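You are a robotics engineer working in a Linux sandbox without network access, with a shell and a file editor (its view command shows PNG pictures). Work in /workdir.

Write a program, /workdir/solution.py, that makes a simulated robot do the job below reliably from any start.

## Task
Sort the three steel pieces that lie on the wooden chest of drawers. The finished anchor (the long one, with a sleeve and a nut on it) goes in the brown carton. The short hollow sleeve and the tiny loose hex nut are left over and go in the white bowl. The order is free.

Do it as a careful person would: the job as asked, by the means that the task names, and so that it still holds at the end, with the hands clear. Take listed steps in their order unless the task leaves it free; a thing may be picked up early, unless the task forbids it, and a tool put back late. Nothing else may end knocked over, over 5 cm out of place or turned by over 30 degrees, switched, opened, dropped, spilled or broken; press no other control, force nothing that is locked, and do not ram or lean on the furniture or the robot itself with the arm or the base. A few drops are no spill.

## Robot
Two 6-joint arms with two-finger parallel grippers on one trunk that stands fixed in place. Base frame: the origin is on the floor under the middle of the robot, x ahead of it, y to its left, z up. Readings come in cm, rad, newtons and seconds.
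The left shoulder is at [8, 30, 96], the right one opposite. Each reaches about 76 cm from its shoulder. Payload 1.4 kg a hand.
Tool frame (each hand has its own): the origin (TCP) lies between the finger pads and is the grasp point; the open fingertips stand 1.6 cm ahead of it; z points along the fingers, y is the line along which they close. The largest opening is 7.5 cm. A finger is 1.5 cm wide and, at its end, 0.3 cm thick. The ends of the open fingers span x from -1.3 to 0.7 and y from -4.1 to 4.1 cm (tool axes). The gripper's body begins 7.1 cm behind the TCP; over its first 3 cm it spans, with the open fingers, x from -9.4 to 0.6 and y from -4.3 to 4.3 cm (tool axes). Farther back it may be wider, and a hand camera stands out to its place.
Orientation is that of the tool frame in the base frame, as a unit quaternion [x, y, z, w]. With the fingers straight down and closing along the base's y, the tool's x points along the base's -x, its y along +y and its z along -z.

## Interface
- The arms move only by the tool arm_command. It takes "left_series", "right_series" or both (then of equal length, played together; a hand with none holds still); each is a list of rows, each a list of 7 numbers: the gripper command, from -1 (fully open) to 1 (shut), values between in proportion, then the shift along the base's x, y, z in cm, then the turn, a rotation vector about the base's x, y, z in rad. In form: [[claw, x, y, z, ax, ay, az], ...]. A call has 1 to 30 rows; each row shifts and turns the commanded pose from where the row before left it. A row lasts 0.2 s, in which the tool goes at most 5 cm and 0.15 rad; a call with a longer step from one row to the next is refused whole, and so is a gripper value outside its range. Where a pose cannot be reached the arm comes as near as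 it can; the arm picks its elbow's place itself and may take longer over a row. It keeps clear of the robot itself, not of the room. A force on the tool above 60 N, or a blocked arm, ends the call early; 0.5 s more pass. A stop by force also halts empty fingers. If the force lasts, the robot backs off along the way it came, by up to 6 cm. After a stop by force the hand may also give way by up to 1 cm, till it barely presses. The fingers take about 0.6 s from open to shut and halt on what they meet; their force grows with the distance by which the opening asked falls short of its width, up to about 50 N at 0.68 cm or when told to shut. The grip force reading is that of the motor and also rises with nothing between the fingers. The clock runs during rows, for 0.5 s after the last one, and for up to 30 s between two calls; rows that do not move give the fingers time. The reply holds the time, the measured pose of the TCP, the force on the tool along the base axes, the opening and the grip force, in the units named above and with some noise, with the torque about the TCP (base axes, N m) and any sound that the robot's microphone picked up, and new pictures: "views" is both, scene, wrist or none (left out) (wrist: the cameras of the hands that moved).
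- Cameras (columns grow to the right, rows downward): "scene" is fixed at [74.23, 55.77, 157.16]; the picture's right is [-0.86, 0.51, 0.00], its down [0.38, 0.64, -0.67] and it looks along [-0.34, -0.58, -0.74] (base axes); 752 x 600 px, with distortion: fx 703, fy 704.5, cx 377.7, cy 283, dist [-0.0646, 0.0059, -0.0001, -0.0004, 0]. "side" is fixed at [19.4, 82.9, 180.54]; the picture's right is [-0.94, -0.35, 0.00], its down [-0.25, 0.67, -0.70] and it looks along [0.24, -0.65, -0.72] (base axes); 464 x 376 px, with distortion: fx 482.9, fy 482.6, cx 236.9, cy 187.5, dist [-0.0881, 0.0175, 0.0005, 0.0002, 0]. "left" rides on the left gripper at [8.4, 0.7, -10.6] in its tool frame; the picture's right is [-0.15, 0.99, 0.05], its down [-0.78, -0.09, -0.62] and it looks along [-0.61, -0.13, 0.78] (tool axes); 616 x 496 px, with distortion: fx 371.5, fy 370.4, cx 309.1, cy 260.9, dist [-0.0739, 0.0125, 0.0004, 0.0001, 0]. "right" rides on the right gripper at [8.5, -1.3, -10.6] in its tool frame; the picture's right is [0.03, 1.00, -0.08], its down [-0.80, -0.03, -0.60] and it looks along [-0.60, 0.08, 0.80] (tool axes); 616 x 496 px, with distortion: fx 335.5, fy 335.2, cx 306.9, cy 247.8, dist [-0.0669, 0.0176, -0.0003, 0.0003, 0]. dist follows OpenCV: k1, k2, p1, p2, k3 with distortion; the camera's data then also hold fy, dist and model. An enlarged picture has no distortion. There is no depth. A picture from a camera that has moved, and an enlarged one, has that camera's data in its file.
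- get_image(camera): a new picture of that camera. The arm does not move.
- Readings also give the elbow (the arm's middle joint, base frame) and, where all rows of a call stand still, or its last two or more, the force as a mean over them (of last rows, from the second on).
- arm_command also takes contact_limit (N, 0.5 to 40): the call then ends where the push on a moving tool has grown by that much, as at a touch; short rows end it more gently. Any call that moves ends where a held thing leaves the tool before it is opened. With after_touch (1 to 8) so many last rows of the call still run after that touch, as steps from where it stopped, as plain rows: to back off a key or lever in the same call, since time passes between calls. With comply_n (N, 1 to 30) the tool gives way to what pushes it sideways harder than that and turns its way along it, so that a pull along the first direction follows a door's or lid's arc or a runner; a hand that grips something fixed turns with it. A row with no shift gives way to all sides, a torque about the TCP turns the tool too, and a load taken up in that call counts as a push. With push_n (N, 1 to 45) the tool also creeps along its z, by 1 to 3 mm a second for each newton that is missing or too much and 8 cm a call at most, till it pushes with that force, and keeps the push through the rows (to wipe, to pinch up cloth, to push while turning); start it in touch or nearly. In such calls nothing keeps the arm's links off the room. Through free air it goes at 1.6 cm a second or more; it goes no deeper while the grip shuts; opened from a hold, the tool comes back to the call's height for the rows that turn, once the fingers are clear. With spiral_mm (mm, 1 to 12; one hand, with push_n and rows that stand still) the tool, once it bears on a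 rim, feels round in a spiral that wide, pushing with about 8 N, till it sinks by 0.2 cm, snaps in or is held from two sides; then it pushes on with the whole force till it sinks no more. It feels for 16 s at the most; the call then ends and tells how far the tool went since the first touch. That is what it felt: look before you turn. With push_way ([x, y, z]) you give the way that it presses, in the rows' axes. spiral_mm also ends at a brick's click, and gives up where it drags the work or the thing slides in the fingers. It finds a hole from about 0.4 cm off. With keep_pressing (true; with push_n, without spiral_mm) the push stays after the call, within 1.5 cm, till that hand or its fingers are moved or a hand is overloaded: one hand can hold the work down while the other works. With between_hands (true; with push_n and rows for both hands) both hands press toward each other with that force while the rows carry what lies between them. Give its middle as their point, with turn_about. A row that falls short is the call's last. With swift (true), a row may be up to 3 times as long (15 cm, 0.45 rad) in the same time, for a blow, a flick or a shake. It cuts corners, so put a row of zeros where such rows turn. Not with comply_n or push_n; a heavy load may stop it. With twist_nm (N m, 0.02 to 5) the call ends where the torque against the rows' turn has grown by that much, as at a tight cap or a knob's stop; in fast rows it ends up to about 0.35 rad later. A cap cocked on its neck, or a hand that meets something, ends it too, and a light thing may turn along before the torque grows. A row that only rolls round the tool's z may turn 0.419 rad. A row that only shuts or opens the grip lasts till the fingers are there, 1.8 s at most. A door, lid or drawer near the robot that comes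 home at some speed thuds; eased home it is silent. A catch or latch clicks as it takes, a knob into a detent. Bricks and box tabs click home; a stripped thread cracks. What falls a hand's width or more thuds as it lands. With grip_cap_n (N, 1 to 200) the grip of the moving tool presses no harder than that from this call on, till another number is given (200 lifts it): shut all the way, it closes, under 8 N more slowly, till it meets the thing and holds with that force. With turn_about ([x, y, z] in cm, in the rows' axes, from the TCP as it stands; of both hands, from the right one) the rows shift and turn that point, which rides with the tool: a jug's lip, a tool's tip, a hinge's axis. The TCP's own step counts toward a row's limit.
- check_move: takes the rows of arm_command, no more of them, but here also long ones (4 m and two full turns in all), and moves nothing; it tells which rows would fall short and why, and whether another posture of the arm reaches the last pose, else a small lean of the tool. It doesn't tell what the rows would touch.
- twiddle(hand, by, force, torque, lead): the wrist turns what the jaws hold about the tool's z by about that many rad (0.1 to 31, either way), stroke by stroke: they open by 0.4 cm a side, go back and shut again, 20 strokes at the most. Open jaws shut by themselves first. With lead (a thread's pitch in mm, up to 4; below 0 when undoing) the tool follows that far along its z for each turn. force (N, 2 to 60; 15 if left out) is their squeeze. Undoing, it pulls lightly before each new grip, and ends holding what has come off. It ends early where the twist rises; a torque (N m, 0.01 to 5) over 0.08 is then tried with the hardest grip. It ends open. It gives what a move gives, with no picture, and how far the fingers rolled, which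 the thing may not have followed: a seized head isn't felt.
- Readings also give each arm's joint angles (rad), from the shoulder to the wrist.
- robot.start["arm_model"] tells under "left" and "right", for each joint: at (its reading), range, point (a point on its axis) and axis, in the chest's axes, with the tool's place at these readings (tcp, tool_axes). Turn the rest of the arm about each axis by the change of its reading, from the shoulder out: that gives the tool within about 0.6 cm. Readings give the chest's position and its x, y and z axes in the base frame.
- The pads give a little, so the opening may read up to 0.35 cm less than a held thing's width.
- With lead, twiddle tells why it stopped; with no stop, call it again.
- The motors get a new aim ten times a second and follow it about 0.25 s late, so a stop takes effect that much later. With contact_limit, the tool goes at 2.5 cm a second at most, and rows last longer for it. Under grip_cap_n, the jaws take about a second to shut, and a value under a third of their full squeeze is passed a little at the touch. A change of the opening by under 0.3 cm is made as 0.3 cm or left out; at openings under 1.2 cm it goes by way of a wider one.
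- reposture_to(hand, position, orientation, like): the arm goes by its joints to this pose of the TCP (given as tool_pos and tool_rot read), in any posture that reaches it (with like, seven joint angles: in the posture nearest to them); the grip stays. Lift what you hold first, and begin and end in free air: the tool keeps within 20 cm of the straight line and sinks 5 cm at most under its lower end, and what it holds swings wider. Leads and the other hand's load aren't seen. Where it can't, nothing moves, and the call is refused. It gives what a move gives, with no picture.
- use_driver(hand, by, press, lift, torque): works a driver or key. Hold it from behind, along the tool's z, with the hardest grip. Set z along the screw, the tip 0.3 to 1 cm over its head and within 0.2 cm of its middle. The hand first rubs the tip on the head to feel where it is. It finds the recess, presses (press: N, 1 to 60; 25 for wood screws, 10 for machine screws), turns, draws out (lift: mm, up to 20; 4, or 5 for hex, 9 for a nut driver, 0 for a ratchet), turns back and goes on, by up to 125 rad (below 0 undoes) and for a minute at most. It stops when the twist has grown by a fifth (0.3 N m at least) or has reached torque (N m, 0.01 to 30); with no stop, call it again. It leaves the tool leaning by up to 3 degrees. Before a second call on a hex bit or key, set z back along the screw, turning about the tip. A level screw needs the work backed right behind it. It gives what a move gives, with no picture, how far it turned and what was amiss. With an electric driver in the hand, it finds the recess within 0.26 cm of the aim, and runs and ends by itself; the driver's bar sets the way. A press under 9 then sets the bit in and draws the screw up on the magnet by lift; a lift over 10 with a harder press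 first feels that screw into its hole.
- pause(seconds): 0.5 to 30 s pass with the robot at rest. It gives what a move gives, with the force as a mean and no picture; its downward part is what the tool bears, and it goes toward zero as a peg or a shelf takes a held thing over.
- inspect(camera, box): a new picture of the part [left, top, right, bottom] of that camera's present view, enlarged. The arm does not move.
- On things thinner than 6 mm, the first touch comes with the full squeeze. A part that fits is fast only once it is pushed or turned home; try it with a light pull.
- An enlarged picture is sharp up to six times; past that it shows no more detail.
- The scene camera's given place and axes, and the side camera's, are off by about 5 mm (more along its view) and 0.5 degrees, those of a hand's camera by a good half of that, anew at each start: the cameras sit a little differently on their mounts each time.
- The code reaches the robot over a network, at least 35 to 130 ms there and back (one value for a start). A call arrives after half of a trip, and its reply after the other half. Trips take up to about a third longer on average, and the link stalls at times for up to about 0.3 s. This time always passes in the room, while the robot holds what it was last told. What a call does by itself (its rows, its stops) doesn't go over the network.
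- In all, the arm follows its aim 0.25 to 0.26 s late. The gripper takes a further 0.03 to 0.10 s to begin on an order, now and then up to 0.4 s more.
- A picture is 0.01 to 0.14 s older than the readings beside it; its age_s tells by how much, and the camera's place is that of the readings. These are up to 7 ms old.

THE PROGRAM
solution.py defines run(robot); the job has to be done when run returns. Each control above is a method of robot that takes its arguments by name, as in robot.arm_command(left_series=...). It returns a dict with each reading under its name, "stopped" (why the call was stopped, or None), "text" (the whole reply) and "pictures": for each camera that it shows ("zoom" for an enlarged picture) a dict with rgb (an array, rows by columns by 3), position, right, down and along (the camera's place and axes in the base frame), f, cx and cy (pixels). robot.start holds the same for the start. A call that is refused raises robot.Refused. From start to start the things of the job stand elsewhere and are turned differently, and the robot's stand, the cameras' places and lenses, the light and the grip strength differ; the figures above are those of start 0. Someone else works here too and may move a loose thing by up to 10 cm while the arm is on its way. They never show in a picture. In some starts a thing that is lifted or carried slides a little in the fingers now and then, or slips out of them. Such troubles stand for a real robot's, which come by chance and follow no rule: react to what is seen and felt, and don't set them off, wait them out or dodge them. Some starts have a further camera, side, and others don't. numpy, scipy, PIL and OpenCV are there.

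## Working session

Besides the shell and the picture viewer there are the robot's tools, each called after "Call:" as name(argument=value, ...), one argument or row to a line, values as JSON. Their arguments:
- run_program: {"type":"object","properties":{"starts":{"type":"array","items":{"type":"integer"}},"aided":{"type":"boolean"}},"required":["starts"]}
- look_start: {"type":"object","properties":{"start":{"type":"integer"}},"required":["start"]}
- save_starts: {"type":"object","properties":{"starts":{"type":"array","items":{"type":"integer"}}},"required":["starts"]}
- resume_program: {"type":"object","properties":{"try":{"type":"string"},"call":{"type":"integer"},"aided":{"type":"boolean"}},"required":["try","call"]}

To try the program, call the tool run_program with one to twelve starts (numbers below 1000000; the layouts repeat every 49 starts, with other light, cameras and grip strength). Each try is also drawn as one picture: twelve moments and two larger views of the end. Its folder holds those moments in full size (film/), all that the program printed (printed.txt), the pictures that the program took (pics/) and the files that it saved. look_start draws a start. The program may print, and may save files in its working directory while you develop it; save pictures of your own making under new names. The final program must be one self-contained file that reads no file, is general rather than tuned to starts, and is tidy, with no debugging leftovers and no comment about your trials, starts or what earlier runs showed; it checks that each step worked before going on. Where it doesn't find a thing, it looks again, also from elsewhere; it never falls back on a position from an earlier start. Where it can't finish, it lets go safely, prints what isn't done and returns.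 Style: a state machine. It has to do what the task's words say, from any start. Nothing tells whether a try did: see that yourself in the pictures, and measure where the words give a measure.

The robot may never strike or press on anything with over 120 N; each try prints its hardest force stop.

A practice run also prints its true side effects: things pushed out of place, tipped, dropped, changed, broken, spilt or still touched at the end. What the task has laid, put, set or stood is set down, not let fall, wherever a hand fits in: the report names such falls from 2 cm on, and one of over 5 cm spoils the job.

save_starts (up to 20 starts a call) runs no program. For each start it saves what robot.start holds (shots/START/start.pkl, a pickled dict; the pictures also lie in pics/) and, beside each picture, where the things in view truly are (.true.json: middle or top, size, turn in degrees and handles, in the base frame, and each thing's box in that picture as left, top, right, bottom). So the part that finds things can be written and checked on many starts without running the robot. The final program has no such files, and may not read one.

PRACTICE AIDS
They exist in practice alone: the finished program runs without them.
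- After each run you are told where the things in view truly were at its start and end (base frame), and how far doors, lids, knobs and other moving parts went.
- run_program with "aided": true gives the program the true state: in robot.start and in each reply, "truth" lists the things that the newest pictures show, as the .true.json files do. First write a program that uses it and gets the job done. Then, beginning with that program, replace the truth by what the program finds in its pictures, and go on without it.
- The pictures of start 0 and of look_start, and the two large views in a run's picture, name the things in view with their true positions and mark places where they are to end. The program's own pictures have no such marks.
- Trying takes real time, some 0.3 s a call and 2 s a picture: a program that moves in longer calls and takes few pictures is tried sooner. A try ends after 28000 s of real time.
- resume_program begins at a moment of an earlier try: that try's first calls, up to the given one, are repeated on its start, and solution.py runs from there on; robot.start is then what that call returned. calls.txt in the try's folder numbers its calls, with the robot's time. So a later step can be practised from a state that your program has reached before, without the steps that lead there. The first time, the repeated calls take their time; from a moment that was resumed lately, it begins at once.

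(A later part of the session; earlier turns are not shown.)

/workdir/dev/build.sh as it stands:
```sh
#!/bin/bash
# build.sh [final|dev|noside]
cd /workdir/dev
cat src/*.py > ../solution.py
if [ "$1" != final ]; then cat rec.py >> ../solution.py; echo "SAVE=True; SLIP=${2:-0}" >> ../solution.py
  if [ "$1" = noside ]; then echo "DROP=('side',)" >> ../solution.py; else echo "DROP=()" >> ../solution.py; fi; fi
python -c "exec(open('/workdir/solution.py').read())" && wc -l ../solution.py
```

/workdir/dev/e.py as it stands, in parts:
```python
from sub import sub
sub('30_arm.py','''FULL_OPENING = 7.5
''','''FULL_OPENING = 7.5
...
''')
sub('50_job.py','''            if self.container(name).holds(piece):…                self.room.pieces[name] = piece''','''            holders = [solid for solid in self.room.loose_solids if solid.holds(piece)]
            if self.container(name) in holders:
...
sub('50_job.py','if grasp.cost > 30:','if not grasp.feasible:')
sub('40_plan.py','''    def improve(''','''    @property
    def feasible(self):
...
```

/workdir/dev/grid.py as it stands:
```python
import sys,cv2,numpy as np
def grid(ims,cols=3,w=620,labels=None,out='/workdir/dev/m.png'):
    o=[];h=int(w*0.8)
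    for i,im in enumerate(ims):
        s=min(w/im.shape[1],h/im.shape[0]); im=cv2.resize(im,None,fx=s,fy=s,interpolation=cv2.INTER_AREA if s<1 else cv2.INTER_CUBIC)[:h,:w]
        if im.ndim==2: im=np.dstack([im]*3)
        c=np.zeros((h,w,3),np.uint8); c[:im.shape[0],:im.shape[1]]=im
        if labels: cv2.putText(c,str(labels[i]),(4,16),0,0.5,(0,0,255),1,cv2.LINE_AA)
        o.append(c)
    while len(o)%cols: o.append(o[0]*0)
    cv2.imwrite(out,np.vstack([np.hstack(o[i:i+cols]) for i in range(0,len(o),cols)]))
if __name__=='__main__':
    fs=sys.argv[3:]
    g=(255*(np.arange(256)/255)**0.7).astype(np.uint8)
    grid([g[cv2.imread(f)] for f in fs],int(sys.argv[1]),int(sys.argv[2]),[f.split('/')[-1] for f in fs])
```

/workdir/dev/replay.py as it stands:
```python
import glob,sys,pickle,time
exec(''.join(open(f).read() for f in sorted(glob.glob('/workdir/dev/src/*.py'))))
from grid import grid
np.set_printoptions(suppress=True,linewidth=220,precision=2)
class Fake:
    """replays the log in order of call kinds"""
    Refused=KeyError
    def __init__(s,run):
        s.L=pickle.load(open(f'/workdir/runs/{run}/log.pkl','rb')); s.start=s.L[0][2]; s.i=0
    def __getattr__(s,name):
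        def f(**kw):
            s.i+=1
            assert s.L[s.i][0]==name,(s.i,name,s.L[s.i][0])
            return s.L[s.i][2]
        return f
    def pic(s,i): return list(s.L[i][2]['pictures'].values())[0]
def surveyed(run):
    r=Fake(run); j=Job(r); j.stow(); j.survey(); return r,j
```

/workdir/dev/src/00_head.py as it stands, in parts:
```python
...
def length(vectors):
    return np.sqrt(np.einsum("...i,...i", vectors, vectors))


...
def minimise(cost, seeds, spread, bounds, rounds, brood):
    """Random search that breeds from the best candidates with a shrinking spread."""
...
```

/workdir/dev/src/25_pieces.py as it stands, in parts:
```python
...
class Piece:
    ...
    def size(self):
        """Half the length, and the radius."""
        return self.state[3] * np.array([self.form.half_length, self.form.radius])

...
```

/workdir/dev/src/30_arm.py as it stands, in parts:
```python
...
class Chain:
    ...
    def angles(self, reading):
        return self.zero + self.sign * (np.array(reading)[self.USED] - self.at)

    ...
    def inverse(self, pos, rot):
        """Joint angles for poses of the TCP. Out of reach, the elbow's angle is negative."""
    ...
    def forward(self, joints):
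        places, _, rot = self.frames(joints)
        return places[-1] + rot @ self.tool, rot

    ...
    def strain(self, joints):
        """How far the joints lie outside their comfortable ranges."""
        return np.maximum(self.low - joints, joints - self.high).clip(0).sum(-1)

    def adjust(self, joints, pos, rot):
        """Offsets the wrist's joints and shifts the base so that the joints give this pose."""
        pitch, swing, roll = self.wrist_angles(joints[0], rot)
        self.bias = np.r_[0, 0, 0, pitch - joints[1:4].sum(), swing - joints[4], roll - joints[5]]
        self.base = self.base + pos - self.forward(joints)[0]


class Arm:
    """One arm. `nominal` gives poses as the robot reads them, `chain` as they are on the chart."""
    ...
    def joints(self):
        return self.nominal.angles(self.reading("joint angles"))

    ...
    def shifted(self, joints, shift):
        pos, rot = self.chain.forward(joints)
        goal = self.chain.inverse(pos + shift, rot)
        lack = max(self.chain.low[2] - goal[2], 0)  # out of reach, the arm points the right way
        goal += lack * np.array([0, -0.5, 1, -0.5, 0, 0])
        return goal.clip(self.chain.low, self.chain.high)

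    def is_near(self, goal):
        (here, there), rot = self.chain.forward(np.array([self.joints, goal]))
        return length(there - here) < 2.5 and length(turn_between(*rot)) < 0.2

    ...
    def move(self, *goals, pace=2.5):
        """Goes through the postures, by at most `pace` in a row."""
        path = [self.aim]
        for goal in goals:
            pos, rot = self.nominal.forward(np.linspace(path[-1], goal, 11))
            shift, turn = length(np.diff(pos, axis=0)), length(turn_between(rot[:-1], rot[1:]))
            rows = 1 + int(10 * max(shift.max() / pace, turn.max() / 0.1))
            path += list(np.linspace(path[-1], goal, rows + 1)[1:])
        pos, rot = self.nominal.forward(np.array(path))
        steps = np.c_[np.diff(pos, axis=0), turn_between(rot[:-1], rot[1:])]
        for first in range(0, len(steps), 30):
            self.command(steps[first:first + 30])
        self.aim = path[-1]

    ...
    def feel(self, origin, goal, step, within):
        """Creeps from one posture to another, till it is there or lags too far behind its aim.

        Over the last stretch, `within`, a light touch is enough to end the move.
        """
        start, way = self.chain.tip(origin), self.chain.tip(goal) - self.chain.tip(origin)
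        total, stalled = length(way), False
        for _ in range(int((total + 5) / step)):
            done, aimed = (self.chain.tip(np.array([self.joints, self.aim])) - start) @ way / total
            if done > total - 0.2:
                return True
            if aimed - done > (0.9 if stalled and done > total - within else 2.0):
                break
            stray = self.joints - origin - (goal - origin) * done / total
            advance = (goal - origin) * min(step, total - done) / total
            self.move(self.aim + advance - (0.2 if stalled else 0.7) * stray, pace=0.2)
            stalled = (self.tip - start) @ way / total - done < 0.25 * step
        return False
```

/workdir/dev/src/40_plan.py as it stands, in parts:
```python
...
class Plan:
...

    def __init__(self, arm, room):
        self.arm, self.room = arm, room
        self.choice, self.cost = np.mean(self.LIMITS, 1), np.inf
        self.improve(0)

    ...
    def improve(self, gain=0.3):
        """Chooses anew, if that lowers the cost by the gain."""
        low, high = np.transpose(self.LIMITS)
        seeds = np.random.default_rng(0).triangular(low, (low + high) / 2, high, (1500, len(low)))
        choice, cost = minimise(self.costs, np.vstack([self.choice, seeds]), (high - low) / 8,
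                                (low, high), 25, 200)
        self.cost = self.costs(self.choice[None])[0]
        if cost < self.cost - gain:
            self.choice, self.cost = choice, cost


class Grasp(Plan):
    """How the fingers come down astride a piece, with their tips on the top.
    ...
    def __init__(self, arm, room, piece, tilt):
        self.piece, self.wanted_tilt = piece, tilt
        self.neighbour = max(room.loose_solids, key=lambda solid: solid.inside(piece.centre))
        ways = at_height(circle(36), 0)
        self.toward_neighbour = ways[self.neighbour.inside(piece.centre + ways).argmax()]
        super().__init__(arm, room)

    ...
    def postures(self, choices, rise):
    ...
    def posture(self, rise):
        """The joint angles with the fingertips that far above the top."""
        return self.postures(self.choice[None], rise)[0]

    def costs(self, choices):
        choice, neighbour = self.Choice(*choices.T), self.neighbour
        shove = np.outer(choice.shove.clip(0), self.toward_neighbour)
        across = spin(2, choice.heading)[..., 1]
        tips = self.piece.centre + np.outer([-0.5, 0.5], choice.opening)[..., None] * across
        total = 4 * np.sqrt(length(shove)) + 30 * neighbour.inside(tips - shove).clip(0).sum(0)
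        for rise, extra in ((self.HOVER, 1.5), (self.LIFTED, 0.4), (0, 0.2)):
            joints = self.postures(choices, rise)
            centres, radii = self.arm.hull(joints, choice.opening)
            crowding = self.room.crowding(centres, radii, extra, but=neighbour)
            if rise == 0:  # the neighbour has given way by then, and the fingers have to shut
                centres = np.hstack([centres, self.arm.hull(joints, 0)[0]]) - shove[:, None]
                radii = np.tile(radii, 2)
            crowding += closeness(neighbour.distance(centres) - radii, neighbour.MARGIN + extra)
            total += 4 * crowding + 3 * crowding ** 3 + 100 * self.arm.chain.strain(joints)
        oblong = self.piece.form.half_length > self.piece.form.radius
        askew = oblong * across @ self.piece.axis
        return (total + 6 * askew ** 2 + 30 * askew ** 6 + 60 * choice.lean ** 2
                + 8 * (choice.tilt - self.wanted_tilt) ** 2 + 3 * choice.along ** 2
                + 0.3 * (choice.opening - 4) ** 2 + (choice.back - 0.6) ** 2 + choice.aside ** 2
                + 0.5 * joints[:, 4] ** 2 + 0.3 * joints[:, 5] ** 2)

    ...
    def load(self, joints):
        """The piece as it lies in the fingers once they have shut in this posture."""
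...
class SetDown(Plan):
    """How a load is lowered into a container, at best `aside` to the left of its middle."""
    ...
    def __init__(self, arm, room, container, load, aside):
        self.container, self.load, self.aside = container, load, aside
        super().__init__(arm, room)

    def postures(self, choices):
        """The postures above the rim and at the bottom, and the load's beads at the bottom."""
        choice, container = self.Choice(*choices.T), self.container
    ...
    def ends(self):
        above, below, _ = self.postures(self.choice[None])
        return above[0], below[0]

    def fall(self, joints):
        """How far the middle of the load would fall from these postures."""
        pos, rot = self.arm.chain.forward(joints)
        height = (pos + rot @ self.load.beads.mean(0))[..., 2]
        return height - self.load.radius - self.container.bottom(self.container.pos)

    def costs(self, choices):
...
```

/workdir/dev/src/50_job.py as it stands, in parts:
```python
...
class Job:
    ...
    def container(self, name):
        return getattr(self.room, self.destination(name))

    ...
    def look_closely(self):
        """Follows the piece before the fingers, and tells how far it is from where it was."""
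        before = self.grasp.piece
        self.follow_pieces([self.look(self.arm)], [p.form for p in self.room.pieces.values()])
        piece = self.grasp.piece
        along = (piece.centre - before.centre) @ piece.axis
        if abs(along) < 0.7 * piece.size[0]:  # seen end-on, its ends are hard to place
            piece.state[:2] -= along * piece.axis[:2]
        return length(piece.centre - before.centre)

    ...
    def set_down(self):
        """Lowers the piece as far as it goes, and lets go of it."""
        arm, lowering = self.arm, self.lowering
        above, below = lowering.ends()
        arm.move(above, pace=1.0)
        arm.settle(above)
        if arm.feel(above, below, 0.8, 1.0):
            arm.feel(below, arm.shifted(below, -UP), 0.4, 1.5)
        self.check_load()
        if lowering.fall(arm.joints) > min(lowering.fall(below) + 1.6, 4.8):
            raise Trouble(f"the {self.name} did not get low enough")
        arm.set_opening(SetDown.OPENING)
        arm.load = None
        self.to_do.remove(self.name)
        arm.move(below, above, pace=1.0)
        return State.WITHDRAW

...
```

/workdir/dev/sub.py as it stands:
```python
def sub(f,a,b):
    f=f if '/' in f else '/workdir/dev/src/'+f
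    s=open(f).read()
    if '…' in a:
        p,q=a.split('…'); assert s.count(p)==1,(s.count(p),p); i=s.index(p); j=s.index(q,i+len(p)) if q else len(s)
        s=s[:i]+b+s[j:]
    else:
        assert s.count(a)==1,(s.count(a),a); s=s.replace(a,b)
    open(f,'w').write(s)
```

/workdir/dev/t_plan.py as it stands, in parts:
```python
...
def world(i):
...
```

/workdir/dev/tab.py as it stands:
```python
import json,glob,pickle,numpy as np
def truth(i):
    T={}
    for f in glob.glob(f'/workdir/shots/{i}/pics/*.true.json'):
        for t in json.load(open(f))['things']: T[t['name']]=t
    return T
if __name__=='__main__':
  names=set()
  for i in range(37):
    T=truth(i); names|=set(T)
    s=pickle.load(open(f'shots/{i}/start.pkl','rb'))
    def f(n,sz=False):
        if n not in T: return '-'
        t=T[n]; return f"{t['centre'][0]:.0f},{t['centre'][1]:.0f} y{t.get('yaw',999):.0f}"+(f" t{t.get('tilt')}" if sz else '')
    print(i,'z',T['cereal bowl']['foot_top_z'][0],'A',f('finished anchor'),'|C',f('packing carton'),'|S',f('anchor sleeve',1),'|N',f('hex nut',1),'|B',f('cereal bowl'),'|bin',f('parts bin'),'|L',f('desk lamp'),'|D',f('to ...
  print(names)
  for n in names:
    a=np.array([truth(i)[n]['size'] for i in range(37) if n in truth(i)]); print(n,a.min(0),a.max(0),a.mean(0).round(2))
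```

```bash
cd /workdir/dev; python - <<'E'
from replay import *
r=Fake('013_start74'); a=Arm(r,'left')
print(a.nominal.low,a.nominal.high,a.nominal.links)
for i in list(range(26,81)):
    n,kw,x=r.L[i]
    if 'left_joint angles' in x:
        q=a.nominal.angles(x['left_joint angles']); p,_=a.nominal.forward(q)
        t=[l for l in x['text'].splitlines() if 'reach' in l or 'short' in l]
        print(i,n,len(kw.get('left_series',[])),q,np.array(x['left_tool_pos']),(p-x['left_tool_pos']).round(2),np.array(x['left_ft_force']),' '.join(t)[:260])
E
```

```text
[-2.95 -1.47  0.2  -1.23 -1.47 -1.99] [2.51 1.99 2.74 1.71 1.47 1.99] (np.float64(26.40363611323259), np.float64(25.22810535890478), np.float64(7.397262062098382))
26 arm_command 5 [-0.71  1.12  0.06  1.11 -0.   -0.01] [ 54.7  -11.81  97.77] [ 0.02 -0.01 -0.02] [ 0.1  0.3 -0.6] 
27 arm_command 2 [-0.7   1.12  0.13  1.07 -0.   -0.01] [ 54.9  -11.68  96.3 ] [-0.    0.01 -0.05] [ 5.  -6.3  0. ] 
28 arm_command 4 [-0.71  1.11  0.12  1.09 -0.01 -0.02] [ 54.74 -11.76  96.67] [-0.05 -0.01 -0.1 ] [ 6.  -5.8 -0.9] 
30 arm_command 4 [-0.71  1.11  0.13  1.06 -0.01 -0.01] [ 55.16 -11.9   96.84] [-0.03 -0.04  0.09] [ 3.2 -1.2 -0.1] 
31 arm_command 2 [-0.7   1.11  0.15  1.04 -0.   -0.01] [ 55.32 -11.96  96.47] [-0.03  0.02  0.01] [ 3.9 -2.2  0.3] 
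32 arm_command 3 [-0.7   1.11  0.16  1.03 -0.   -0.01] [ 55.38 -11.89  96.09] [ 0.02  0.03 -0.09] [-0.7 -1.1 -0.3] 
33 arm_command 2 [-0.7   1.11  0.13  1.03 -0.   -0.  ] [ 55.73 -11.93  97.07] [ 0.02  0.03 -0.  ] [-4.4  3.2 -0.7] 
34 arm_command 2 [-0.7   1.1   0.19  1.    0.   -0.  ] [ 55.59 -12.01  95.63] [-0.03 -0.04  0.04] [ 4.4 -4.2  1.9] 
35 arm_command 3 [-0.7   1.07  0.27  0.95  0.01 -0.  ] [ 55.39 -12.    95.59] [-0.   -0.   -0.01] [ 8.3 -7.8  2.1] 
36 arm_command 2 [-0.7   1.05  0.3   0.94  0.01 -0.  ] [ 55.31 -12.03  95.5 ] [-0.03 -0.01 -0.03] [ 6.2 -6.2  4.3] 
37 arm_command 3 [-0.7   1.07  0.27  0.95  0.   -0.  ] [ 55.78 -11.73  95.71] [-0.   -0.    0.03] [ 5.1 -4.1  2.2] 
38 arm_command 2 [-0.7   1.06  0.29  0.93  0.   -0.  ] [ 55.72 -11.83  95.51] [-0.02 -0.01 -0.08] [ 3.2 -5.4  4.5] 
39 arm_command 2 [-0.69  1.07  0.27  0.94  0.01 -0.  ] [ 55.85 -11.79  95.42] [-0.    0.04 -0.02] [-9.4  6.1 -1.3] 
41 arm_command 3 [-0.69  1.15  0.08  1.09  0.   -0.  ] [ 55.53 -11.32  96.01] [-0.01 -0.03  0.01] [-2.5  2.4 -0.9] 
42 arm_command 4 [-0.7   1.14  0.03  1.12 -0.01 -0.01] [ 55.16 -11.43  97.37] [-0.05 -0.06 -0.02] [ 0.1 -0.6 -1.2] 
44 arm_command 2 [-0.7   1.09  0.17  1.05 -0.   -0.01] [ 55.14 -11.31  96.64] [0.   0.05 0.01] [ 5.8 -5.7  0.1] 
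45 arm_command 3 [-0.7   1.06  0.23  1.01 -0.   -0.01] [ 55.04 -11.5   96.33] [-0.   -0.01  0.01] [0.7 0.8 0.7] 
46 arm_command 3 [-0.71  1.    0.37  0.92 -0.   -0.01] [ 54.71 -11.64  95.81] [-0.04  0.04 -0.07] [ 3.7 -2.9 -0.1] 
47 arm_command 6 [-0.71  0.94  0.51  0.84 -0.   -0.01] [ 54.27 -11.45  95.39] [-0.04 -0.01  0.05] [ 7.1 -6.   2.2] 
48 arm_command 12 [-0.7   0.84  0.72  0.7   0.01 -0.01] [ 53.5  -10.8   95.24] [ 0.01  0.04 -0.08] [ 6.8 -6.2  2.1] 
49 arm_command 5 [-0.71  0.81  0.79  0.64  0.01 -0.01] [ 53.3  -10.63  95.22] [-0.06 -0.04 -0.03] [ 6.6 -7.2  3. ] 
50 arm_command 7 [-0.71  0.77  0.87  0.59  0.01 -0.01] [ 53.   -10.36  95.17] [-0.01 -0.   -0.  ] [ 6.2 -7.3  2.9] 
52 arm_command 9 [-0.72  1.08  0.17  1.05 -0.01 -0.02] [ 54.49 -12.13  97.27] [ 0.03  0.03 -0.04] [ 2.6 -0.9  1.9] 
53 arm_command 2 [-0.72  1.12  0.08  1.12 -0.02 -0.03] [ 54.17 -11.98  97.13] [-0.01  0.   -0.01] [-4.4  5.  -0.4] 
55 arm_command 5 [-0.71  1.2  -0.01  1.15 -0.01 -0.02] [ 54.75 -11.89  95.55] [-0.03 -0.03 -0.1 ] [-1.6  0.9  1.9] 
56 arm_command 4 [-0.71  1.21 -0.03  1.14  0.   -0.01] [ 55.17 -12.06  95.57] [-0.02 -0.05  0.02] [-0.7 -1.  -3.8] 
57 arm_command 3 [-0.69  1.27 -0.19  1.2   0.01  0.  ] [ 55.73 -11.65  96.65] [ 0.    0.04 -0.03] [ 2.7 -1.7  3.2] 
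58 arm_command 3 [-0.7   1.29 -0.21  1.21  0.   -0.  ] [ 55.69 -11.71  96.1 ] [ 0.01  0.04 -0.03] [ 4.  -3.2  4.5] 
59 arm_command 11 [-0.7   1.29 -0.21  1.21  0.   -0.  ] [ 55.7  -11.68  96.1 ] [-0.    0.01 -0.03] [ 4.  -3.6  3.8] left hand out of reach, approached as far as the arm can: row 2 (row 2: joint 3 at its end (1 is at the shoulder); short by 0.4 cm and 0.0 rad)
60 reposture_to 0 [-0.69  1.27 -0.18  1.19  0.   -0.  ] [ 55.84 -11.66  96.62] [-0.03 -0.02  0.05] [ 3.4 -2.9  3. ] 
61 arm_command 3 [-0.69  1.27 -0.18  1.19  0.   -0.  ] [ 55.84 -11.65  96.63] [-0.03 -0.03  0.04] [ 3.  -1.6  2.7] 
62 arm_command 4 [-0.69  1.2  -0.16  1.22  0.01 -0.  ] [ 55.16 -10.95  99.65] [-0.02 -0.05  0.07] [ 4.5 -3.4  5.4] 
63 arm_command 19 [-0.64  1.15 -0.2   1.4   0.   -0.  ] [ 54.74  -6.14 101.54] [-0.06 -0.02  0.03] [-2.6  2.1 -4.1] left hand out of reach, approached as far as the arm can: row 3 (row 3: joint 3 at its end (1 is at the shoulder); short by 1.3 cm and 0.017 rad)
64 reposture_to 0 [-0.64  1.13 -0.16  1.38  0.   -0.  ] [ 54.76  -6.18 101.31] [-0.02 -0.01  0.01] [ 2.  -1.6  1.7] 
65 arm_command 3 [-0.64  1.13 -0.16  1.38  0.   -0.  ] [ 54.76  -6.19 101.32] [-0.02  0.   -0.  ] [ 1.9 -0.7  0.1] 
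66 arm_command 3 [-0.64  1.11 -0.2   1.44  0.   -0.  ] [ 53.81  -5.57 103.33] [ 0.03  0.04 -0.03] [-0.8  0.2 -1.3] 
67 arm_command 16 [-0.59  1.05 -0.21  1.57  0.01 -0.  ] [ 52.91  -1.52 105.11] [-0.04 -0.04 -0.04] [ 0.8 -0.7 -0.5] left hand out of reach, approached as far as the arm can: row 3 (row 3: joint 3 at its end (1 is at the shoulder); short by 2.6 cm and 0.035 rad)
68 reposture_to 0 [-0.59  1.04 -0.2   1.56  0.01 -0.  ] [ 52.91  -1.55 105.14] [-0.02 -0.01 -0.01] [ 2.8 -2.   3.3] 
69 arm_command 3 [-0.59  1.05 -0.21  1.57  0.01 -0.  ] [ 52.85  -1.59 105.42] [-0.06 -0.05  0.04] [ 2.3 -2.4  3.3] 
70 arm_command 3 [-0.59  1.   -0.2   1.6   0.   -0.  ] [ 51.82  -0.94 107.5 ] [-0.01  0.    0.01] [ 1.5 -1.9  2.4] 
71 arm_command 14 [-0.57  0.98 -0.21  1.67  0.01 -0.  ] [ 51.15   0.92 107.55] [0.   0.   0.01] [ 0.6 -2.1 -0.5] left hand out of reach, approached as far as the arm can: row 2 (row 2: joint 3 at its end (1 is at the shoulder); short by 2.4 cm and 0.035 rad)
72 reposture_to 0 [-0.57  0.97 -0.22  1.67  0.01 -0.  ] [ 51.07   0.9  108.23] [-0.04 -0.03  0.04] [ 3.1 -1.9  4. ] 
73 arm_command 3 [-0.57  0.97 -0.22  1.67  0.01 -0.  ] [ 51.07   0.9  108.24] [-0.04 -0.03  0.03] [ 2.  -1.7  4.4] 
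74 arm_command 4 [-0.57  0.9  -0.14  1.67  0.01 -0.  ] [ 49.93   1.66 109.92] [-0.03 -0.05 -0.01] [ 4.3 -2.6  6.6] 
75 arm_command 13 [-0.55  0.91 -0.2   1.74  0.01 -0.  ] [ 49.46   2.84 109.96] [-0.    0.02 -0.  ] [ 2.3 -3.1  2.3] left hand out of reach, approached as far as the arm can: row 1 (row 1: joint 3, 4 at its end (1 is at the shoulder); short by 0.6 cm and 0.0 rad)
76 reposture_to 0 [-0.56  0.91 -0.21  1.74  0.01 -0.  ] [ 49.3    2.81 110.48] [-0.04 -0.04  0.05] [ 4.6 -2.2  8.1] 
77 arm_command 3 [-0.56  0.91 -0.21  1.74  0.01 -0.  ] [ 49.33   2.86 110.49] [-0.03 -0.02  0.04] [ 1.2 -0.8  3.7] 
78 arm_command 3 [-0.56  0.86 -0.22  1.78  0.01 -0.  ] [ 47.93   3.67 112.48] [0.01 0.01 0.04] [ 0.3 -1.   2.9] 
79 arm_command 12 [-0.25 -0.13  1.12  1.7  -0.   -0.01] [ 31.43  23.53 112.4 ] [ 0.   -0.01  0.  ] [ 1.8 -2.2  5.3] 
80 arm_command 3 [-0.25 -0.13  1.12  1.7  -0.   -0.01] [ 31.43  23.53 112.39] [ 0.   -0.01  0.01] [ 0.5 -0.5  1.1] 
```

```bash
cd /workdir/dev; python - <<'E'
from sub import sub
sub('30_arm.py','''    def adjust(self, joints, pos, rot):''','''    def within_reach(self, joints):
        """The nearest posture that the arm can take. If it falls short, it points the right way."""
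        low, high = self.low - 0.05, self.high + 0.05
        lack = max(low[2] - joints[2], 0)
        return (joints + lack * np.array([0, -0.5, 1, -0.5, 0, 0])).clip(low, high)

    def adjust(self, joints, pos, rot):''')
sub('30_arm.py','''        goal = self.chain.inverse(pos + shift, rot)
…    def is_near(''','''        return self.chain.inverse(pos + shift, rot)

''')
sub('30_arm.py','for goal in goals:','for goal in map(self.chain.within_reach, goals):')
sub('30_arm.py','''            if aimed - done > (0.9 if stalled and done > total - within else 2.0):
                break
''','''            blocked = aimed - done > (0.9 if stalled and done > total - within else 2.0)
            if blocked or length(self.tip - start - way * done / total) > 3:
                break
''')
E
cat > t_opt.py <<'E'
from t_plan import *
import sys
rng=np.random.default_rng(1)
bad=0;n=0;T=0
for i in map(int,sys.argv[1:]):
    r,room=world(i)
    for name in ('nut','sleeve','anchor'):
        arm=Arm(r,'left' if name=='anchor' else 'right'); c=room.carton if name=='anchor' else room.bowl
        far=length((c.pos-arm.chain.base)[:2]); tilt=np.interp(far,[52,66],[0.3,0.45 if name=='nut' else 0.62])
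        g=Grasp(arm,room,room.pieces[name],tilt); del room.pieces[name]
        out=[]
        for k in range(5):
            c.state[:2]+=rng.normal(0,0.01,2); t=time.time()
            s=SetDown(arm,room,c,g.load(g.posture(0)),0); T+=time.time()-t; out.append((s.cost,s.fall(s.ends()[1])))
        o=np.array(out); b=(o[:,0]>o[:,0].min()*1.2+0.5).sum(); bad+=b; n+=5
        print(i,name,f'far {far:.0f} G {g.cost:.1f} e{g.posture(2)[2]:.2f}',o[:,0],o[:,1],'<<<'*int(b>0))
print(bad,n,T/n)
E
python t_opt.py 25 32 30 0 7 12
```

```text
25 nut far 72 G 0.0 e0.61 [101.84 102.65  97.18 102.66  99.1 ] [0.87 0.6  0.68 0.46 0.48] 
25 sleeve far 72 G 0.0 e1.07 [ 30.96 118.81 124.93 118.38 119.61] [6.52 1.42 0.81 0.42 1.77] <<<
25 anchor far 70 G 0.0 e1.14 [8.41 8.46 8.39 8.44 8.4 ] [3.39 3.33 3.31 3.35 3.38] 
32 nut far 69 G 0.0 e1.19 [4.68 4.75 4.64 4.65 4.68] [2.37 2.42 2.38 2.35 2.43] 
32 sleeve far 69 G 0.0 e1.21 [5.78 5.84 5.51 5.6  5.65] [2.75 2.76 2.62 2.62 2.75] 
32 anchor far 68 G 0.1 e1.40 [6.04 5.6  5.8  6.2  5.75] [2.63 2.56 2.67 2.78 2.62] 
30 nut far 60 G 0.0 e1.31 [0.03 0.03 0.03 0.03 0.03] [0. 0. 0. 0. 0.] 
30 sleeve far 60 G 0.1 e1.47 [0.11 0.11 0.11 0.11 0.11] [0.1 0.1 0.1 0.1 0.1] 
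30 anchor far 64 G 0.9 e1.42 [10.42  9.23  9.49  9.68  9.52] [3.28 3.21 3.29 3.18 3.3 ] 
0 nut far 66 G 0.0 e1.27 [0.28 0.3  0.28 0.29 0.29] [0. 0. 0. 0. 0.] 
0 sleeve far 66 G 0.0 e1.27 [0.43 0.4  0.4  0.43 0.4 ] [0.22 0.22 0.22 0.22 0.22] 
0 anchor far 59 G 5.2 e1.60 [2.47 2.44 2.44 2.61 2.46] [1.35 1.41 1.41 1.43 1.39] 
7 nut far 63 G 0.2 e0.99 [0.97 0.94 0.97 0.99 0.94] [0.71 0.76 0.71 0.71 0.77] 
7 sleeve far 63 G 0.0 e0.37 [1.52 1.5  1.53 1.46 1.54] [0.86 0.72 1.   0.88 1.1 ] 
7 anchor far 69 G 0.0 e1.02 [7.23 7.11 7.61 7.14 7.25] [3.15 3.06 3.14 3.02 3.06] 
12 nut far 55 G 0.0 e1.69 [0. 0. 0. 0. 0.] [0. 0. 0. 0. 0.] 
12 sleeve far 55 G 0.4 e1.75 [0. 0. 0. 0. 0.] [0. 0. 0. 0. 0.] 
12 anchor far 60 G 0.1 e1.69 [1.5  1.5  1.47 1.47 1.47] [0.91 0.91 0.74 0.74 0.74] 
4 90 0.6528899060355292
```

```bash
cd /workdir/dev; python - <<'E'
from sub import sub
sub('40_plan.py','''    def __init__(self, arm, room):
        self.arm, self.room = arm, room
        self.choice, self.cost = np.mean(self.LIMITS, 1), np.inf
''','''    def __init__(self, arm, room, **guess):
        self.arm, self.room, self.cost = arm, room, np.inf
        self.choice = np.array(self.Choice(*np.mean(self.LIMITS, 1))._replace(**guess))
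''')
sub('40_plan.py','''        seeds = np.random.default_rng(0).triangular(low, (low + high) / 2, high, (1500, len(low)))
…        self.cost = self.costs(self.choice[None])[0]''','''        wide = np.random.default_rng(0).triangular(low, (low + high) / 2, high, (1500, len(low)))
        near = np.clip(self.choice + 0.3 * (wide[:500] - wide[-500:]), low, high)
        seeds = np.vstack([self.choice, near, wide])
        choice, cost = minimise(self.costs, seeds, (high - low) / 8, (low, high), 30, 250)
''')
sub('40_plan.py','''        self.container, self.load, self.aside = container, load, aside
        super().__init__(arm, room)''','''        self.container, self.load, self.aside = container, load, aside
        x, y, _ = container.pos - arm.chain.base
        stretch = np.interp(np.hypot(x, y), (55, 72), (0, 1))
        super().__init__(arm, room, heading=np.arctan2(y, x), tilt=0.5 + 0.6 * stretch,
                         rise=4 * stretch)''')
sub('40_plan.py','''            total += 4 * crowding + 3 * crowding ** 3 + 100 * self.arm.chain.strain(joints)
''','''            total += 4 * crowding + 3 * crowding ** 3 + 100 * self.arm.chain.strain(joints)
        total += 100 * (0.5 - self.postures(choices, self.NEAR)[:, 2]).clip(0) ** 2  # bent elbow
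''')
E
python t_opt.py $(seq 0 18) > o1.txt & python t_opt.py $(seq 19 36) > o2.txt; wait; cat o1.txt o2.txt | awk '$6>1.5 || /<<</ || $4>67 || NF<4'
```

```text
0 anchor far 59 G 5.2 e1.60 [2.43 2.41 2.45 2.41 2.45] [1.38 1.39 1.37 1.4  1.39] 
2 nut far 68 G 0.0 e1.32 [1.64 1.66 1.67 1.7  1.63] [1.06 1.04 1.01 1.06 1.03] 
2 sleeve far 68 G 0.0 e1.35 [2.2  2.08 2.17 2.1  2.11] [1.28 1.29 1.36 1.32 1.31] 
7 anchor far 69 G 0.0 e1.02 [7.08 6.97 7.08 7.04 6.92] [3.04 3.03 3.06 3.05 3.02] 
0 285 0.9200035354547333
19 anchor far 69 G 0.1 e1.19 [3.61 3.61 3.66 3.61 3.63] [1.97 1.97 1.91 1.98 1.95] 
25 nut far 72 G 0.0 e0.61 [17.01 17.35 19.79 17.19 17.2 ] [4.69 4.75 4.   4.71 4.72] 
25 sleeve far 72 G 0.0 e1.07 [14.83 14.87 14.79 14.92 14.85] [4.78 4.77 4.76 4.8  4.77] 
25 anchor far 70 G 0.0 e1.14 [8.37 8.42 8.41 8.3  8.37] [3.37 3.33 3.37 3.34 3.34] 
31 anchor far 48 G 1.7 e1.67 [1.45 1.43 1.43 1.42 1.43] [0.89 0.86 0.88 0.86 0.87] 
32 nut far 69 G 0.0 e1.19 [4.61 4.62 4.53 4.58 4.51] [2.3  2.4  2.27 2.3  2.31] 
32 sleeve far 69 G 0.0 e1.21 [5.47 5.5  5.49 5.48 5.45] [2.63 2.64 2.62 2.63 2.59] 
32 anchor far 68 G 0.1 e1.40 [5.57 5.56 5.5  5.47 5.6 ] [2.58 2.6  2.53 2.53 2.59] 
0 270 0.9181821452246772
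```

```bash
cd /workdir/dev; python - <<'E'
from sub import sub
sub('50_job.py','if abs(along) < 0.7 * piece.size[0]:','if abs(along) < piece.size[0]:')
sub('50_job.py','+ 1.6, 4.8):','+ 1.6, 4.9):')
E
./build.sh noside
```

```text
1534 ../solution.py
```

Call:
run_program(
  starts=[74,123,147,130,154,100,117,129,99,101,102,103],
  aided=true,
)

```text
start 74: the program ran to its end; ended at 241 s after 154 calls; force stops 0; side effects: none; picture: runs/014_start74/film.png
truly, at the start (base frame, cm): finished anchor middle [55.9, 20.9, 92.4], turned -92.0 degrees; packing carton middle [73.9, 14.8, 94.6], turned -45.0 degrees; anchor sleeve middle [56.6, -19.7, 92.3], turned -92.0 degrees; cereal bowl middle [73.6, -4.6, 95.3], turned 160.0 degrees; hex nut middle [55.0, -11.0, 92.0], turned -46.0 degrees; parts bin middle [68.1, 37.5, 98.4], turned -90.0 degrees; top chest drawer middle [65.9, 3.5, 77.9], slid to 0.0 (shut 0.0, open 39.8); desk lamp switch middle [81.2, -39.7, 94.0], slid to -0.0 (shut 0.0, open 0.2); desk lamp middle [76.0, -32.1, 116.0], turned -112.0 degrees
truly, at the end (base frame, cm): finished anchor middle [72.8, 15.3, 92.9], turned -127.0 degrees; packing carton middle [72.0, 14.7, 94.7], turned -42.0 degrees; anchor sleeve middle [73.0, -6.4, 93.2], turned -66.0 degrees; cereal bowl middle [72.8, -5.1, 95.3], turned 161.0 degrees; hex nut middle [71.3, -5.5, 93.3], turned -55.0 degrees; parts bin middle [68.1, 37.5, 98.4], turned -90.0 degrees
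truly, parts that move: top chest drawer slides from 0 (shut) to 398 (open) mm: 0 at the start, 0 to 0 on the way, 0 at the end; desk lamp switch slides from 0 (shut) to 2 (open) mm: -0 at the start, -0 to -0 on the way, -0 at the end; second chest drawer slides from 0 (shut) to 398 (open) mm: 0 at the start, 0 to 0 on the way, 0 at the end
SET_DOWN: the right arm ended its move early: out of reach
Done: the anchor is in the carton, the sleeve and the nut are in the bowl.
cpu 58

start 123: the program ran to its end; ended at 212 s after 140 calls; force stops 0; side effects: none; picture: runs/014_start123/film.png
truly, at the start (base frame, cm): finished anchor middle [55.9, 20.9, 92.4], turned -92.0 degrees; packing carton middle [73.9, 14.8, 94.6], turned -45.0 degrees; anchor sleeve middle [56.6, -19.7, 92.3], turned -92.0 degrees; cereal bowl middle [73.6, -4.6, 95.3], turned 160.0 degrees; hex nut middle [55.0, -11.0, 92.0], turned -46.0 degrees; parts bin middle [68.1, 37.5, 98.4], turned -90.0 degrees; top chest drawer middle [65.9, 3.5, 77.9], slid to 0.0 (shut 0.0, open 39.8); desk lamp switch middle [81.2, -39.7, 94.0], slid to -0.0 (shut 0.0, open 0.2); desk lamp middle [76.0, -32.1, 116.0], turned -112.0 degrees
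truly, at the end (base frame, cm): finished anchor middle [72.7, 15.5, 92.9], turned -125.0 degrees; packing carton middle [73.3, 14.6, 94.7], turned -42.0 degrees; anchor sleeve middle [74.0, -6.3, 93.2], turned -75.0 degrees; cereal bowl middle [73.5, -4.7, 95.3], turned 160.0 degrees; hex nut middle [72.6, -4.5, 92.9], turned -70.0 degrees; parts bin middle [68.1, 37.5, 98.4], turned -90.0 degrees
truly, parts that move: top chest drawer slides from 0 (shut) to 398 (open) mm: 0 at the start, 0 to 0 on the way, 0 at the end; desk lamp switch slides from 0 (shut) to 2 (open) mm: -0 at the start, -0 to -0 on the way, -0 at the end; second chest drawer slides from 0 (shut) to 398 (open) mm: 0 at the start, 0 to 0 on the way, 0 at the end
Done: the anchor is in the carton, the sleeve and the nut are in the bowl.
cpu 56

start 147: the program ran to its end; ended at 237 s after 152 calls; force stops 0; side effects: none; picture: runs/014_start147/film.png
truly, at the start (base frame, cm): finished anchor middle [50.0, 23.0, 83.8], turned -84.0 degrees; packing carton middle [65.0, 23.4, 85.8], turned 87.0 degrees; anchor sleeve middle [56.0, -13.4, 83.7], turned -84.0 degrees; cereal bowl middle [64.3, 0.3, 86.2], turned 180.0 degrees; hex nut middle [50.0, -11.2, 83.5], turned 177.0 degrees; parts bin middle [55.8, 37.5, 89.7], turned -63.0 degrees; desk lamp middle [75.1, -22.1, 105.3], turned -104.0 degrees; desk lamp switch middle [80.8, -28.2, 85.3], slid to -0.0 (shut 0.0, open 0.2); top chest drawer middle [61.3, 8.6, 70.6], slid to 0.0 (shut 0.0, open 36.2)
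truly, at the end (base frame, cm): finished anchor middle [65.1, 23.8, 84.2], turned -38.0 degrees; packing carton middle [64.6, 23.4, 85.8], turned 86.0 degrees; anchor sleeve middle [65.3, 0.2, 84.5], turned -64.0 degrees; cereal bowl middle [64.4, 0.2, 86.2], turned 180.0 degrees; hex nut middle [66.1, 2.0, 84.2], turned -157.0 degrees; parts bin middle [55.8, 37.5, 89.7], turned -63.0 degrees
truly, parts that move: desk lamp switch slides from 0 (shut) to 2 (open) mm: -0 at the start, -0 to -0 on the way, -0 at the end; top chest drawer slides from 0 (shut) to 362 (open) mm: 0 at the start, 0 to 0 on the way, 0 at the end; second chest drawer slides from 0 (shut) to 362 (open) mm: 0 at the start, 0 to 0 on the way, 0 at the end
Done: the anchor is in the carton, the sleeve and the nut are in the bowl.
cpu 56

start 130: the program ran to its end; ended at 205 s after 141 calls; force stops 0; side effects: none; picture: runs/014_start130/film.png
truly, at the start (base frame, cm): finished anchor middle [50.4, 18.1, 91.8], turned -86.0 degrees; packing carton middle [71.2, 10.7, 93.8], turned -159.0 degrees; anchor sleeve middle [55.4, -22.3, 91.7], turned -86.0 degrees; cereal bowl middle [71.4, -8.8, 94.5], turned 168.0 degrees; hex nut middle [49.7, -17.6, 91.4], turned -146.0 degrees; parts bin middle [56.8, 38.6, 97.4], turned -84.0 degrees; top chest drawer middle [62.2, 1.8, 77.2], slid to 0.0 (shut 0.0, open 39.9); desk lamp middle [76.1, -32.6, 115.4], turned -106.0 degrees; desk lamp switch middle [82.1, -39.6, 93.4], slid to -0.0 (shut 0.0, open 0.2)
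truly, at the end (base frame, cm): finished anchor middle [70.2, 9.1, 92.2], turned -87.0 degrees; packing carton middle [70.6, 10.7, 93.8], turned -161.0 degrees; anchor sleeve middle [71.7, -9.3, 92.5], turned -75.0 degrees; cereal bowl middle [70.7, -8.6, 94.5], turned 168.0 degrees; parts bin middle [56.8, 38.6, 97.4], turned -84.0 degrees
truly, parts that move: top chest drawer slides from 0 (shut) to 399 (open) mm: 0 at the start, 0 to 0 on the way, 0 at the end; desk lamp switch slides from 0 (shut) to 2 (open) mm: -0 at the start, -0 to -0 on the way, -0 at the end; second chest drawer slides from 0 (shut) to 399 (open) mm: 0 at the start, 0 to 0 on the way, 0 at the end
Done: the anchor is in the carton, the sleeve and the nut are in the bowl.
cpu 56

start 154: the program ran to its end; ended at 231 s after 149 calls; force stops 0; side effects: none; picture: runs/014_start154/film.png
truly, at the start (base frame, cm): finished anchor middle [57.1, 20.8, 93.2], turned -86.0 degrees; packing carton middle [74.6, 24.8, 95.3], turned 20.0 degrees; anchor sleeve middle [61.8, -19.8, 93.0], turned -86.0 degrees; cereal bowl middle [62.9, -3.7, 96.2], turned 104.0 degrees; hex nut middle [53.1, -11.1, 92.8], turned 135.0 degrees; parts bin middle [68.7, 42.0, 99.3], turned -86.0 degrees; top chest drawer middle [68.8, 4.3, 78.5], slid to 0.0 (shut 0.0, open 40.1)
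truly, at the end (base frame, cm): finished anchor middle [74.3, 23.9, 93.6], turned -85.0 degrees; packing carton middle [74.5, 24.9, 95.3], turned 19.0 degrees; anchor sleeve middle [63.8, -4.4, 93.9], turned -61.0 degrees; cereal bowl middle [63.0, -3.8, 96.2], turned 104.0 degrees; hex nut middle [63.4, -2.5, 93.6], turned 144.0 degrees; parts bin middle [68.7, 42.0, 99.3], turned -86.0 degrees
truly, parts that move: top chest drawer slides from 0 (shut) to 401 (open) mm: 0 at the start, 0 to 0 on the way, 0 at the end; second chest drawer slides from 0 (shut) to 401 (open) mm: 0 at the start, 0 to 0 on the way, 0 at the end; desk lamp switch slides from 0 (shut) to 2 (open) mm: -0 at the start, -0 to -0 on the way, -0 at the end
Done: the anchor is in the carton, the sleeve and the nut are in the bowl.
cpu 51

start 100: the program ran to its end; ended at 229 s after 163 calls; force stops 0; side effects: none; picture: runs/014_start100/film.png
truly, at the start (base frame, cm): finished anchor middle [50.7, 20.4, 84.9], turned -86.0 degrees; packing carton middle [68.9, 21.3, 86.7], turned 50.0 degrees; anchor sleeve middle [55.1, -16.2, 84.8], turned -86.0 degrees; cereal bowl middle [66.2, 1.2, 87.6], turned -110.0 degrees; hex nut middle [48.5, -10.3, 84.5], turned -89.0 degrees; parts bin middle [59.4, 38.5, 89.9], turned -79.0 degrees; desk lamp middle [73.8, -25.7, 106.3], turned -106.0 degrees; desk lamp switch middle [79.2, -32.0, 86.4], slid to -0.0 (shut 0.0, open 0.2); top chest drawer middle [61.3, 5.5, 71.7], slid to 0.0 (shut 0.0, open 36.1)
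truly, at the end (base frame, cm): finished anchor middle [71.3, 21.1, 85.3], turned -81.0 degrees; packing carton middle [69.0, 21.2, 86.7], turned 49.0 degrees; anchor sleeve middle [65.7, 1.1, 85.6], turned 117.0 degrees; cereal bowl middle [65.9, 0.4, 87.6], turned -109.0 degrees; hex nut middle [68.0, 0.7, 85.3], turned -91.0 degrees; parts bin middle [59.4, 38.5, 89.9], turned -79.0 degrees
truly, parts that move: desk lamp switch slides from 0 (shut) to 2 (open) mm: -0 at the start, -0 to -0 on the way, -0 at the end; top chest drawer slides from 0 (shut) to 361 (open) mm: 0 at the start, 0 to 0 on the way, 0 at the end; second chest drawer slides from 0 (shut) to 361 (open) mm: 0 at the start, 0 to 0 on the way, 0 at the end
Done: the anchor is in the carton, the sleeve and the nut are in the bowl.
cpu 56

start 117: the program ran to its end; ended at 224 s after 151 calls; force stops 0; side effects: none; picture: runs/014_start117/film.png
truly, at the start (base frame, cm): finished anchor middle [51.8, 1.7, 79.5], turned -97.0 degrees; packing carton middle [66.8, -3.3, 81.3], turned -26.0 degrees; anchor sleeve middle [49.5, -33.2, 79.4], turned -97.0 degrees; cereal bowl middle [58.2, -17.6, 81.9], turned -164.0 degrees; hex nut middle [44.9, -27.8, 79.1], turned -146.0 degrees; parts bin middle [60.7, 18.0, 84.8], turned -95.0 degrees; top chest drawer middle [59.1, -14.0, 66.9], slid to 0.0 (shut 0.0, open 34.3); desk lamp middle [65.2, -45.3, 99.8], turned -117.0 degrees; desk lamp switch middle [69.2, -52.2, 80.9], slid to -0.0 (shut 0.0, open 0.2); desk lamp cord middle [82.1, -32.9, 82.4]
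truly, at the end (base frame, cm): finished anchor middle [67.1, -3.9, 79.8], turned -123.0 degrees; packing carton middle [66.8, -3.3, 81.3], turned -26.0 degrees; anchor sleeve middle [66.5, -18.5, 80.1], turned -80.0 degrees; cereal bowl middle [66.7, -17.9, 81.9], turned -165.0 degrees; hex nut middle [66.4, -16.2, 79.9], turned -140.0 degrees; parts bin middle [60.7, 18.0, 84.8], turned -95.0 degrees
truly, parts that move: top chest drawer slides from 0 (shut) to 343 (open) mm: 0 at the start, 0 to 0 on the way, 0 at the end; desk lamp switch slides from 0 (shut) to 2 (open) mm: -0 at the start, -0 to -0 on the way, -0 at the end; second chest drawer slides from 0 (shut) to 343 (open) mm: 0 at the start, 0 to 0 on the way, 0 at the end
Done: the anchor is in the carton, the sleeve and the nut are in the bowl.
cpu 51

start 129: the program ran to its end; ended at 231 s after 156 calls; force stops 0; side effects: none; picture: runs/014_start129/film.png
truly, at the start (base frame, cm): finished anchor middle [48.7, 20.0, 90.5], turned -87.0 degrees; packing carton middle [49.8, 9.6, 92.5], turned -100.0 degrees; anchor sleeve middle [52.6, -19.3, 90.4], turned -87.0 degrees; cereal bowl middle [65.1, -0.9, 93.3], turned 9.0 degrees; hex nut middle [44.8, -14.4, 90.1], turned 170.0 degrees; parts bin middle [60.7, 35.2, 95.9], turned -75.0 degrees; top chest drawer middle [59.7, 3.9, 76.3], slid to 0.0 (shut 0.0, open 38.7)
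truly, at the end (base frame, cm): finished anchor middle [50.5, 9.4, 90.9], turned -172.0 degrees; packing carton middle [49.8, 9.6, 92.5], turned -100.0 degrees; anchor sleeve middle [66.1, -1.7, 91.2], turned -60.0 degrees; cereal bowl middle [66.1, -1.1, 93.3], turned 14.0 degrees; hex nut middle [66.0, 1.0, 90.9], turned 172.0 degrees; parts bin middle [60.7, 35.2, 95.9], turned -75.0 degrees
truly, parts that move: top chest drawer slides from 0 (shut) to 387 (open) mm: 0 at the start, 0 to 0 on the way, 0 at the end; desk lamp switch slides from 0 (shut) to 2 (open) mm: -0 at the start, -0 to -0 on the way, -0 at the end; second chest drawer slides from 0 (shut) to 387 (open) mm: 0 at the start, 0 to 0 on the way, 0 at the end
Done: the anchor is in the carton, the sleeve and the nut are in the bowl.
cpu 56

start 99: the program ran to its end; ended at 216 s after 159 calls; force stops 0; side effects: none; picture: runs/014_start99/film.png
truly, at the start (base frame, cm): finished anchor middle [44.4, 12.7, 92.5], turned -94.0 degrees; packing carton middle [63.2, 10.7, 94.5], turned -116.0 degrees; anchor sleeve middle [43.9, -27.6, 92.4], turned -94.0 degrees; cereal bowl middle [52.8, -13.6, 95.5], turned 66.0 degrees; hex nut middle [38.7, -21.6, 92.1], turned -102.0 degrees; parts bin middle [52.7, 30.1, 98.1], turned -92.0 degrees; desk lamp middle [62.7, -40.5, 115.9], turned -114.0 degrees
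truly, at the end (base frame, cm): finished anchor middle [62.7, 11.0, 92.9], turned -96.0 degrees; packing carton middle [62.6, 10.7, 94.5], turned -115.0 degrees; anchor sleeve middle [53.1, -14.2, 93.3], turned -68.0 degrees; cereal bowl middle [53.0, -12.8, 95.5], turned 64.0 degrees; hex nut middle [52.6, -11.6, 93.0], turned -100.0 degrees; parts bin middle [52.7, 30.1, 98.1], turned -92.0 degrees; desk lamp middle [62.7, -40.5, 115.9], turned -114.0 degrees
truly, parts that move: top chest drawer slides from 0 (shut) to 394 (open) mm: 0 at the start, 0 to 0 on the way, 0 at the end; desk lamp switch slides from 0 (shut) to 2 (open) mm: -0 at the start, -0 to -0 on the way, -0 at the end; second chest drawer slides from 0 (shut) to 394 (open) mm: 0 at the start, 0 to 0 on the way, 0 at the end
Done: the anchor is in the carton, the sleeve and the nut are in the bowl.
cpu 50

start 101: the program ran to its end; ended at 222 s after 156 calls; force stops 0; side effects: none; picture: runs/014_start101/film.png
truly, at the start (base frame, cm): finished anchor middle [47.0, 17.5, 93.4], turned -93.0 degrees; packing carton middle [63.9, 15.9, 95.5], turned -116.0 degrees; anchor sleeve middle [46.9, -23.2, 93.2], turned -93.0 degrees; cereal bowl middle [58.8, -5.0, 96.5], turned 91.0 degrees; hex nut middle [43.0, -13.3, 93.0], turned -120.0 degrees; parts bin middle [64.0, 37.1, 98.8], turned -88.0 degrees
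truly, at the end (base frame, cm): finished anchor middle [64.0, 16.5, 93.8], turned -107.0 degrees; packing carton middle [63.9, 15.7, 95.5], turned -116.0 degrees; anchor sleeve middle [59.2, -5.7, 94.2], turned -60.0 degrees; cereal bowl middle [58.9, -4.9, 96.5], turned 91.0 degrees; hex nut middle [58.8, -3.5, 93.9], turned -121.0 degrees; parts bin middle [64.0, 37.1, 98.8], turned -88.0 degrees; desk lamp middle [66.0, -36.1, 117.0], turned -113.0 degrees
truly, parts that move: top chest drawer slides from 0 (shut) to 399 (open) mm: 0 at the start, 0 to 0 on the way, 0 at the end; desk lamp switch slides from 0 (shut) to 2 (open) mm: -0 at the start, -0 to -0 on the way, -0 at the end; second chest drawer slides from 0 (shut) to 399 (open) mm: 0 at the start, 0 to 0 on the way, 0 at the end
Done: the anchor is in the carton, the sleeve and the nut are in the bowl.
cpu 51

start 102: the program ran to its end; ended at 224 s after 155 calls; force stops 0; side effects: none; picture: runs/014_start102/film.png
truly, at the start (base frame, cm): finished anchor middle [50.0, 12.0, 92.0], turned -94.0 degrees; packing carton middle [61.6, 6.1, 94.0], turned 67.0 degrees; anchor sleeve middle [49.3, -28.0, 91.9], turned -94.0 degrees; cereal bowl middle [65.2, -14.3, 95.0], turned -1.0 degrees; hex nut middle [43.5, -23.3, 91.6], turned -98.0 degrees; parts bin middle [67.1, 31.5, 97.8], turned -94.0 degrees; top chest drawer middle [59.2, -5.5, 77.7], slid to 0.0 (shut 0.0, open 39.3)
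truly, at the end (base frame, cm): finished anchor middle [62.7, 5.9, 92.4], turned -41.0 degrees; packing carton middle [61.4, 6.1, 94.0], turned 66.0 degrees; anchor sleeve middle [66.4, -14.9, 92.8], turned -72.0 degrees; cereal bowl middle [65.8, -14.1, 95.0], turned -1.0 degrees; hex nut middle [66.5, -12.5, 92.5], turned -110.0 degrees; parts bin middle [67.1, 31.5, 97.8], turned -94.0 degrees
truly, parts that move: top chest drawer slides from 0 (shut) to 393 (open) mm: 0 at the start, 0 to 0 on the way, 0 at the end; desk lamp switch slides from 0 (shut) to 2 (open) mm: -0 at the start, -0 to -0 on the way, -0 at the end; second chest drawer slides from 0 (shut) to 393 (open) mm: 0 at the start, 0 to 0 on the way, 0 at the end
Done: the anchor is in the carton, the sleeve and the nut are in the bowl.
cpu 50

start 103: the program ran to its end; ended at 225 s after 159 calls; force stops 0; side effects: none; picture: runs/014_start103/film.png
truly, at the start (base frame, cm): finished anchor middle [47.2, 10.1, 84.6], turned -93.0 degrees; packing carton middle [65.0, 4.7, 86.6], turned -132.0 degrees; anchor sleeve middle [47.1, -26.9, 84.5], turned -93.0 degrees; cereal bowl middle [53.2, -7.7, 87.5], turned -21.0 degrees; hex nut middle [43.0, -23.8, 84.3], turned -53.0 degrees; parts bin middle [60.3, 25.1, 89.6], turned -70.0 degrees; desk lamp middle [64.5, -38.6, 106.2], turned -113.0 degrees; desk lamp switch middle [69.2, -45.6, 86.1], slid to -0.0 (shut 0.0, open 0.2); top chest drawer middle [56.0, -5.9, 71.4], slid to 0.0 (shut 0.0, open 36.3); desk lamp cord middle [81.5, -24.4, 87.8]; second chest drawer middle [55.9, -5.9, 54.0], slid to 0.0 (shut 0.0, open 36.3)
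truly, at the end (base frame, cm): finished anchor middle [65.6, 3.9, 85.0], turned -51.0 degrees; packing carton middle [65.0, 4.7, 86.6], turned -132.0 degrees; anchor sleeve middle [54.2, -7.0, 85.3], turned 117.0 degrees; cereal bowl middle [53.5, -6.4, 87.5], turned -22.0 degrees; hex nut middle [53.4, -5.2, 85.1], turned -34.0 degrees; parts bin middle [60.3, 25.1, 89.6], turned -70.0 degrees; desk lamp middle [64.5, -38.6, 106.2], turned -113.0 degrees
truly, parts that move: desk lamp switch slides from 0 (shut) to 2 (open) mm: -0 at the start, -0 to -0 on the way, -0 at the end; top chest drawer slides from 0 (shut) to 363 (open) mm: 0 at the start, 0 to 0 on the way, 0 at the end; second chest drawer slides from 0 (shut) to 363 (open) mm: 0 at the start, 0 to 0 on the way, 0 at the end
Done: the anchor is in the carton, the sleeve and the nut are in the bowl.
cpu 51
```

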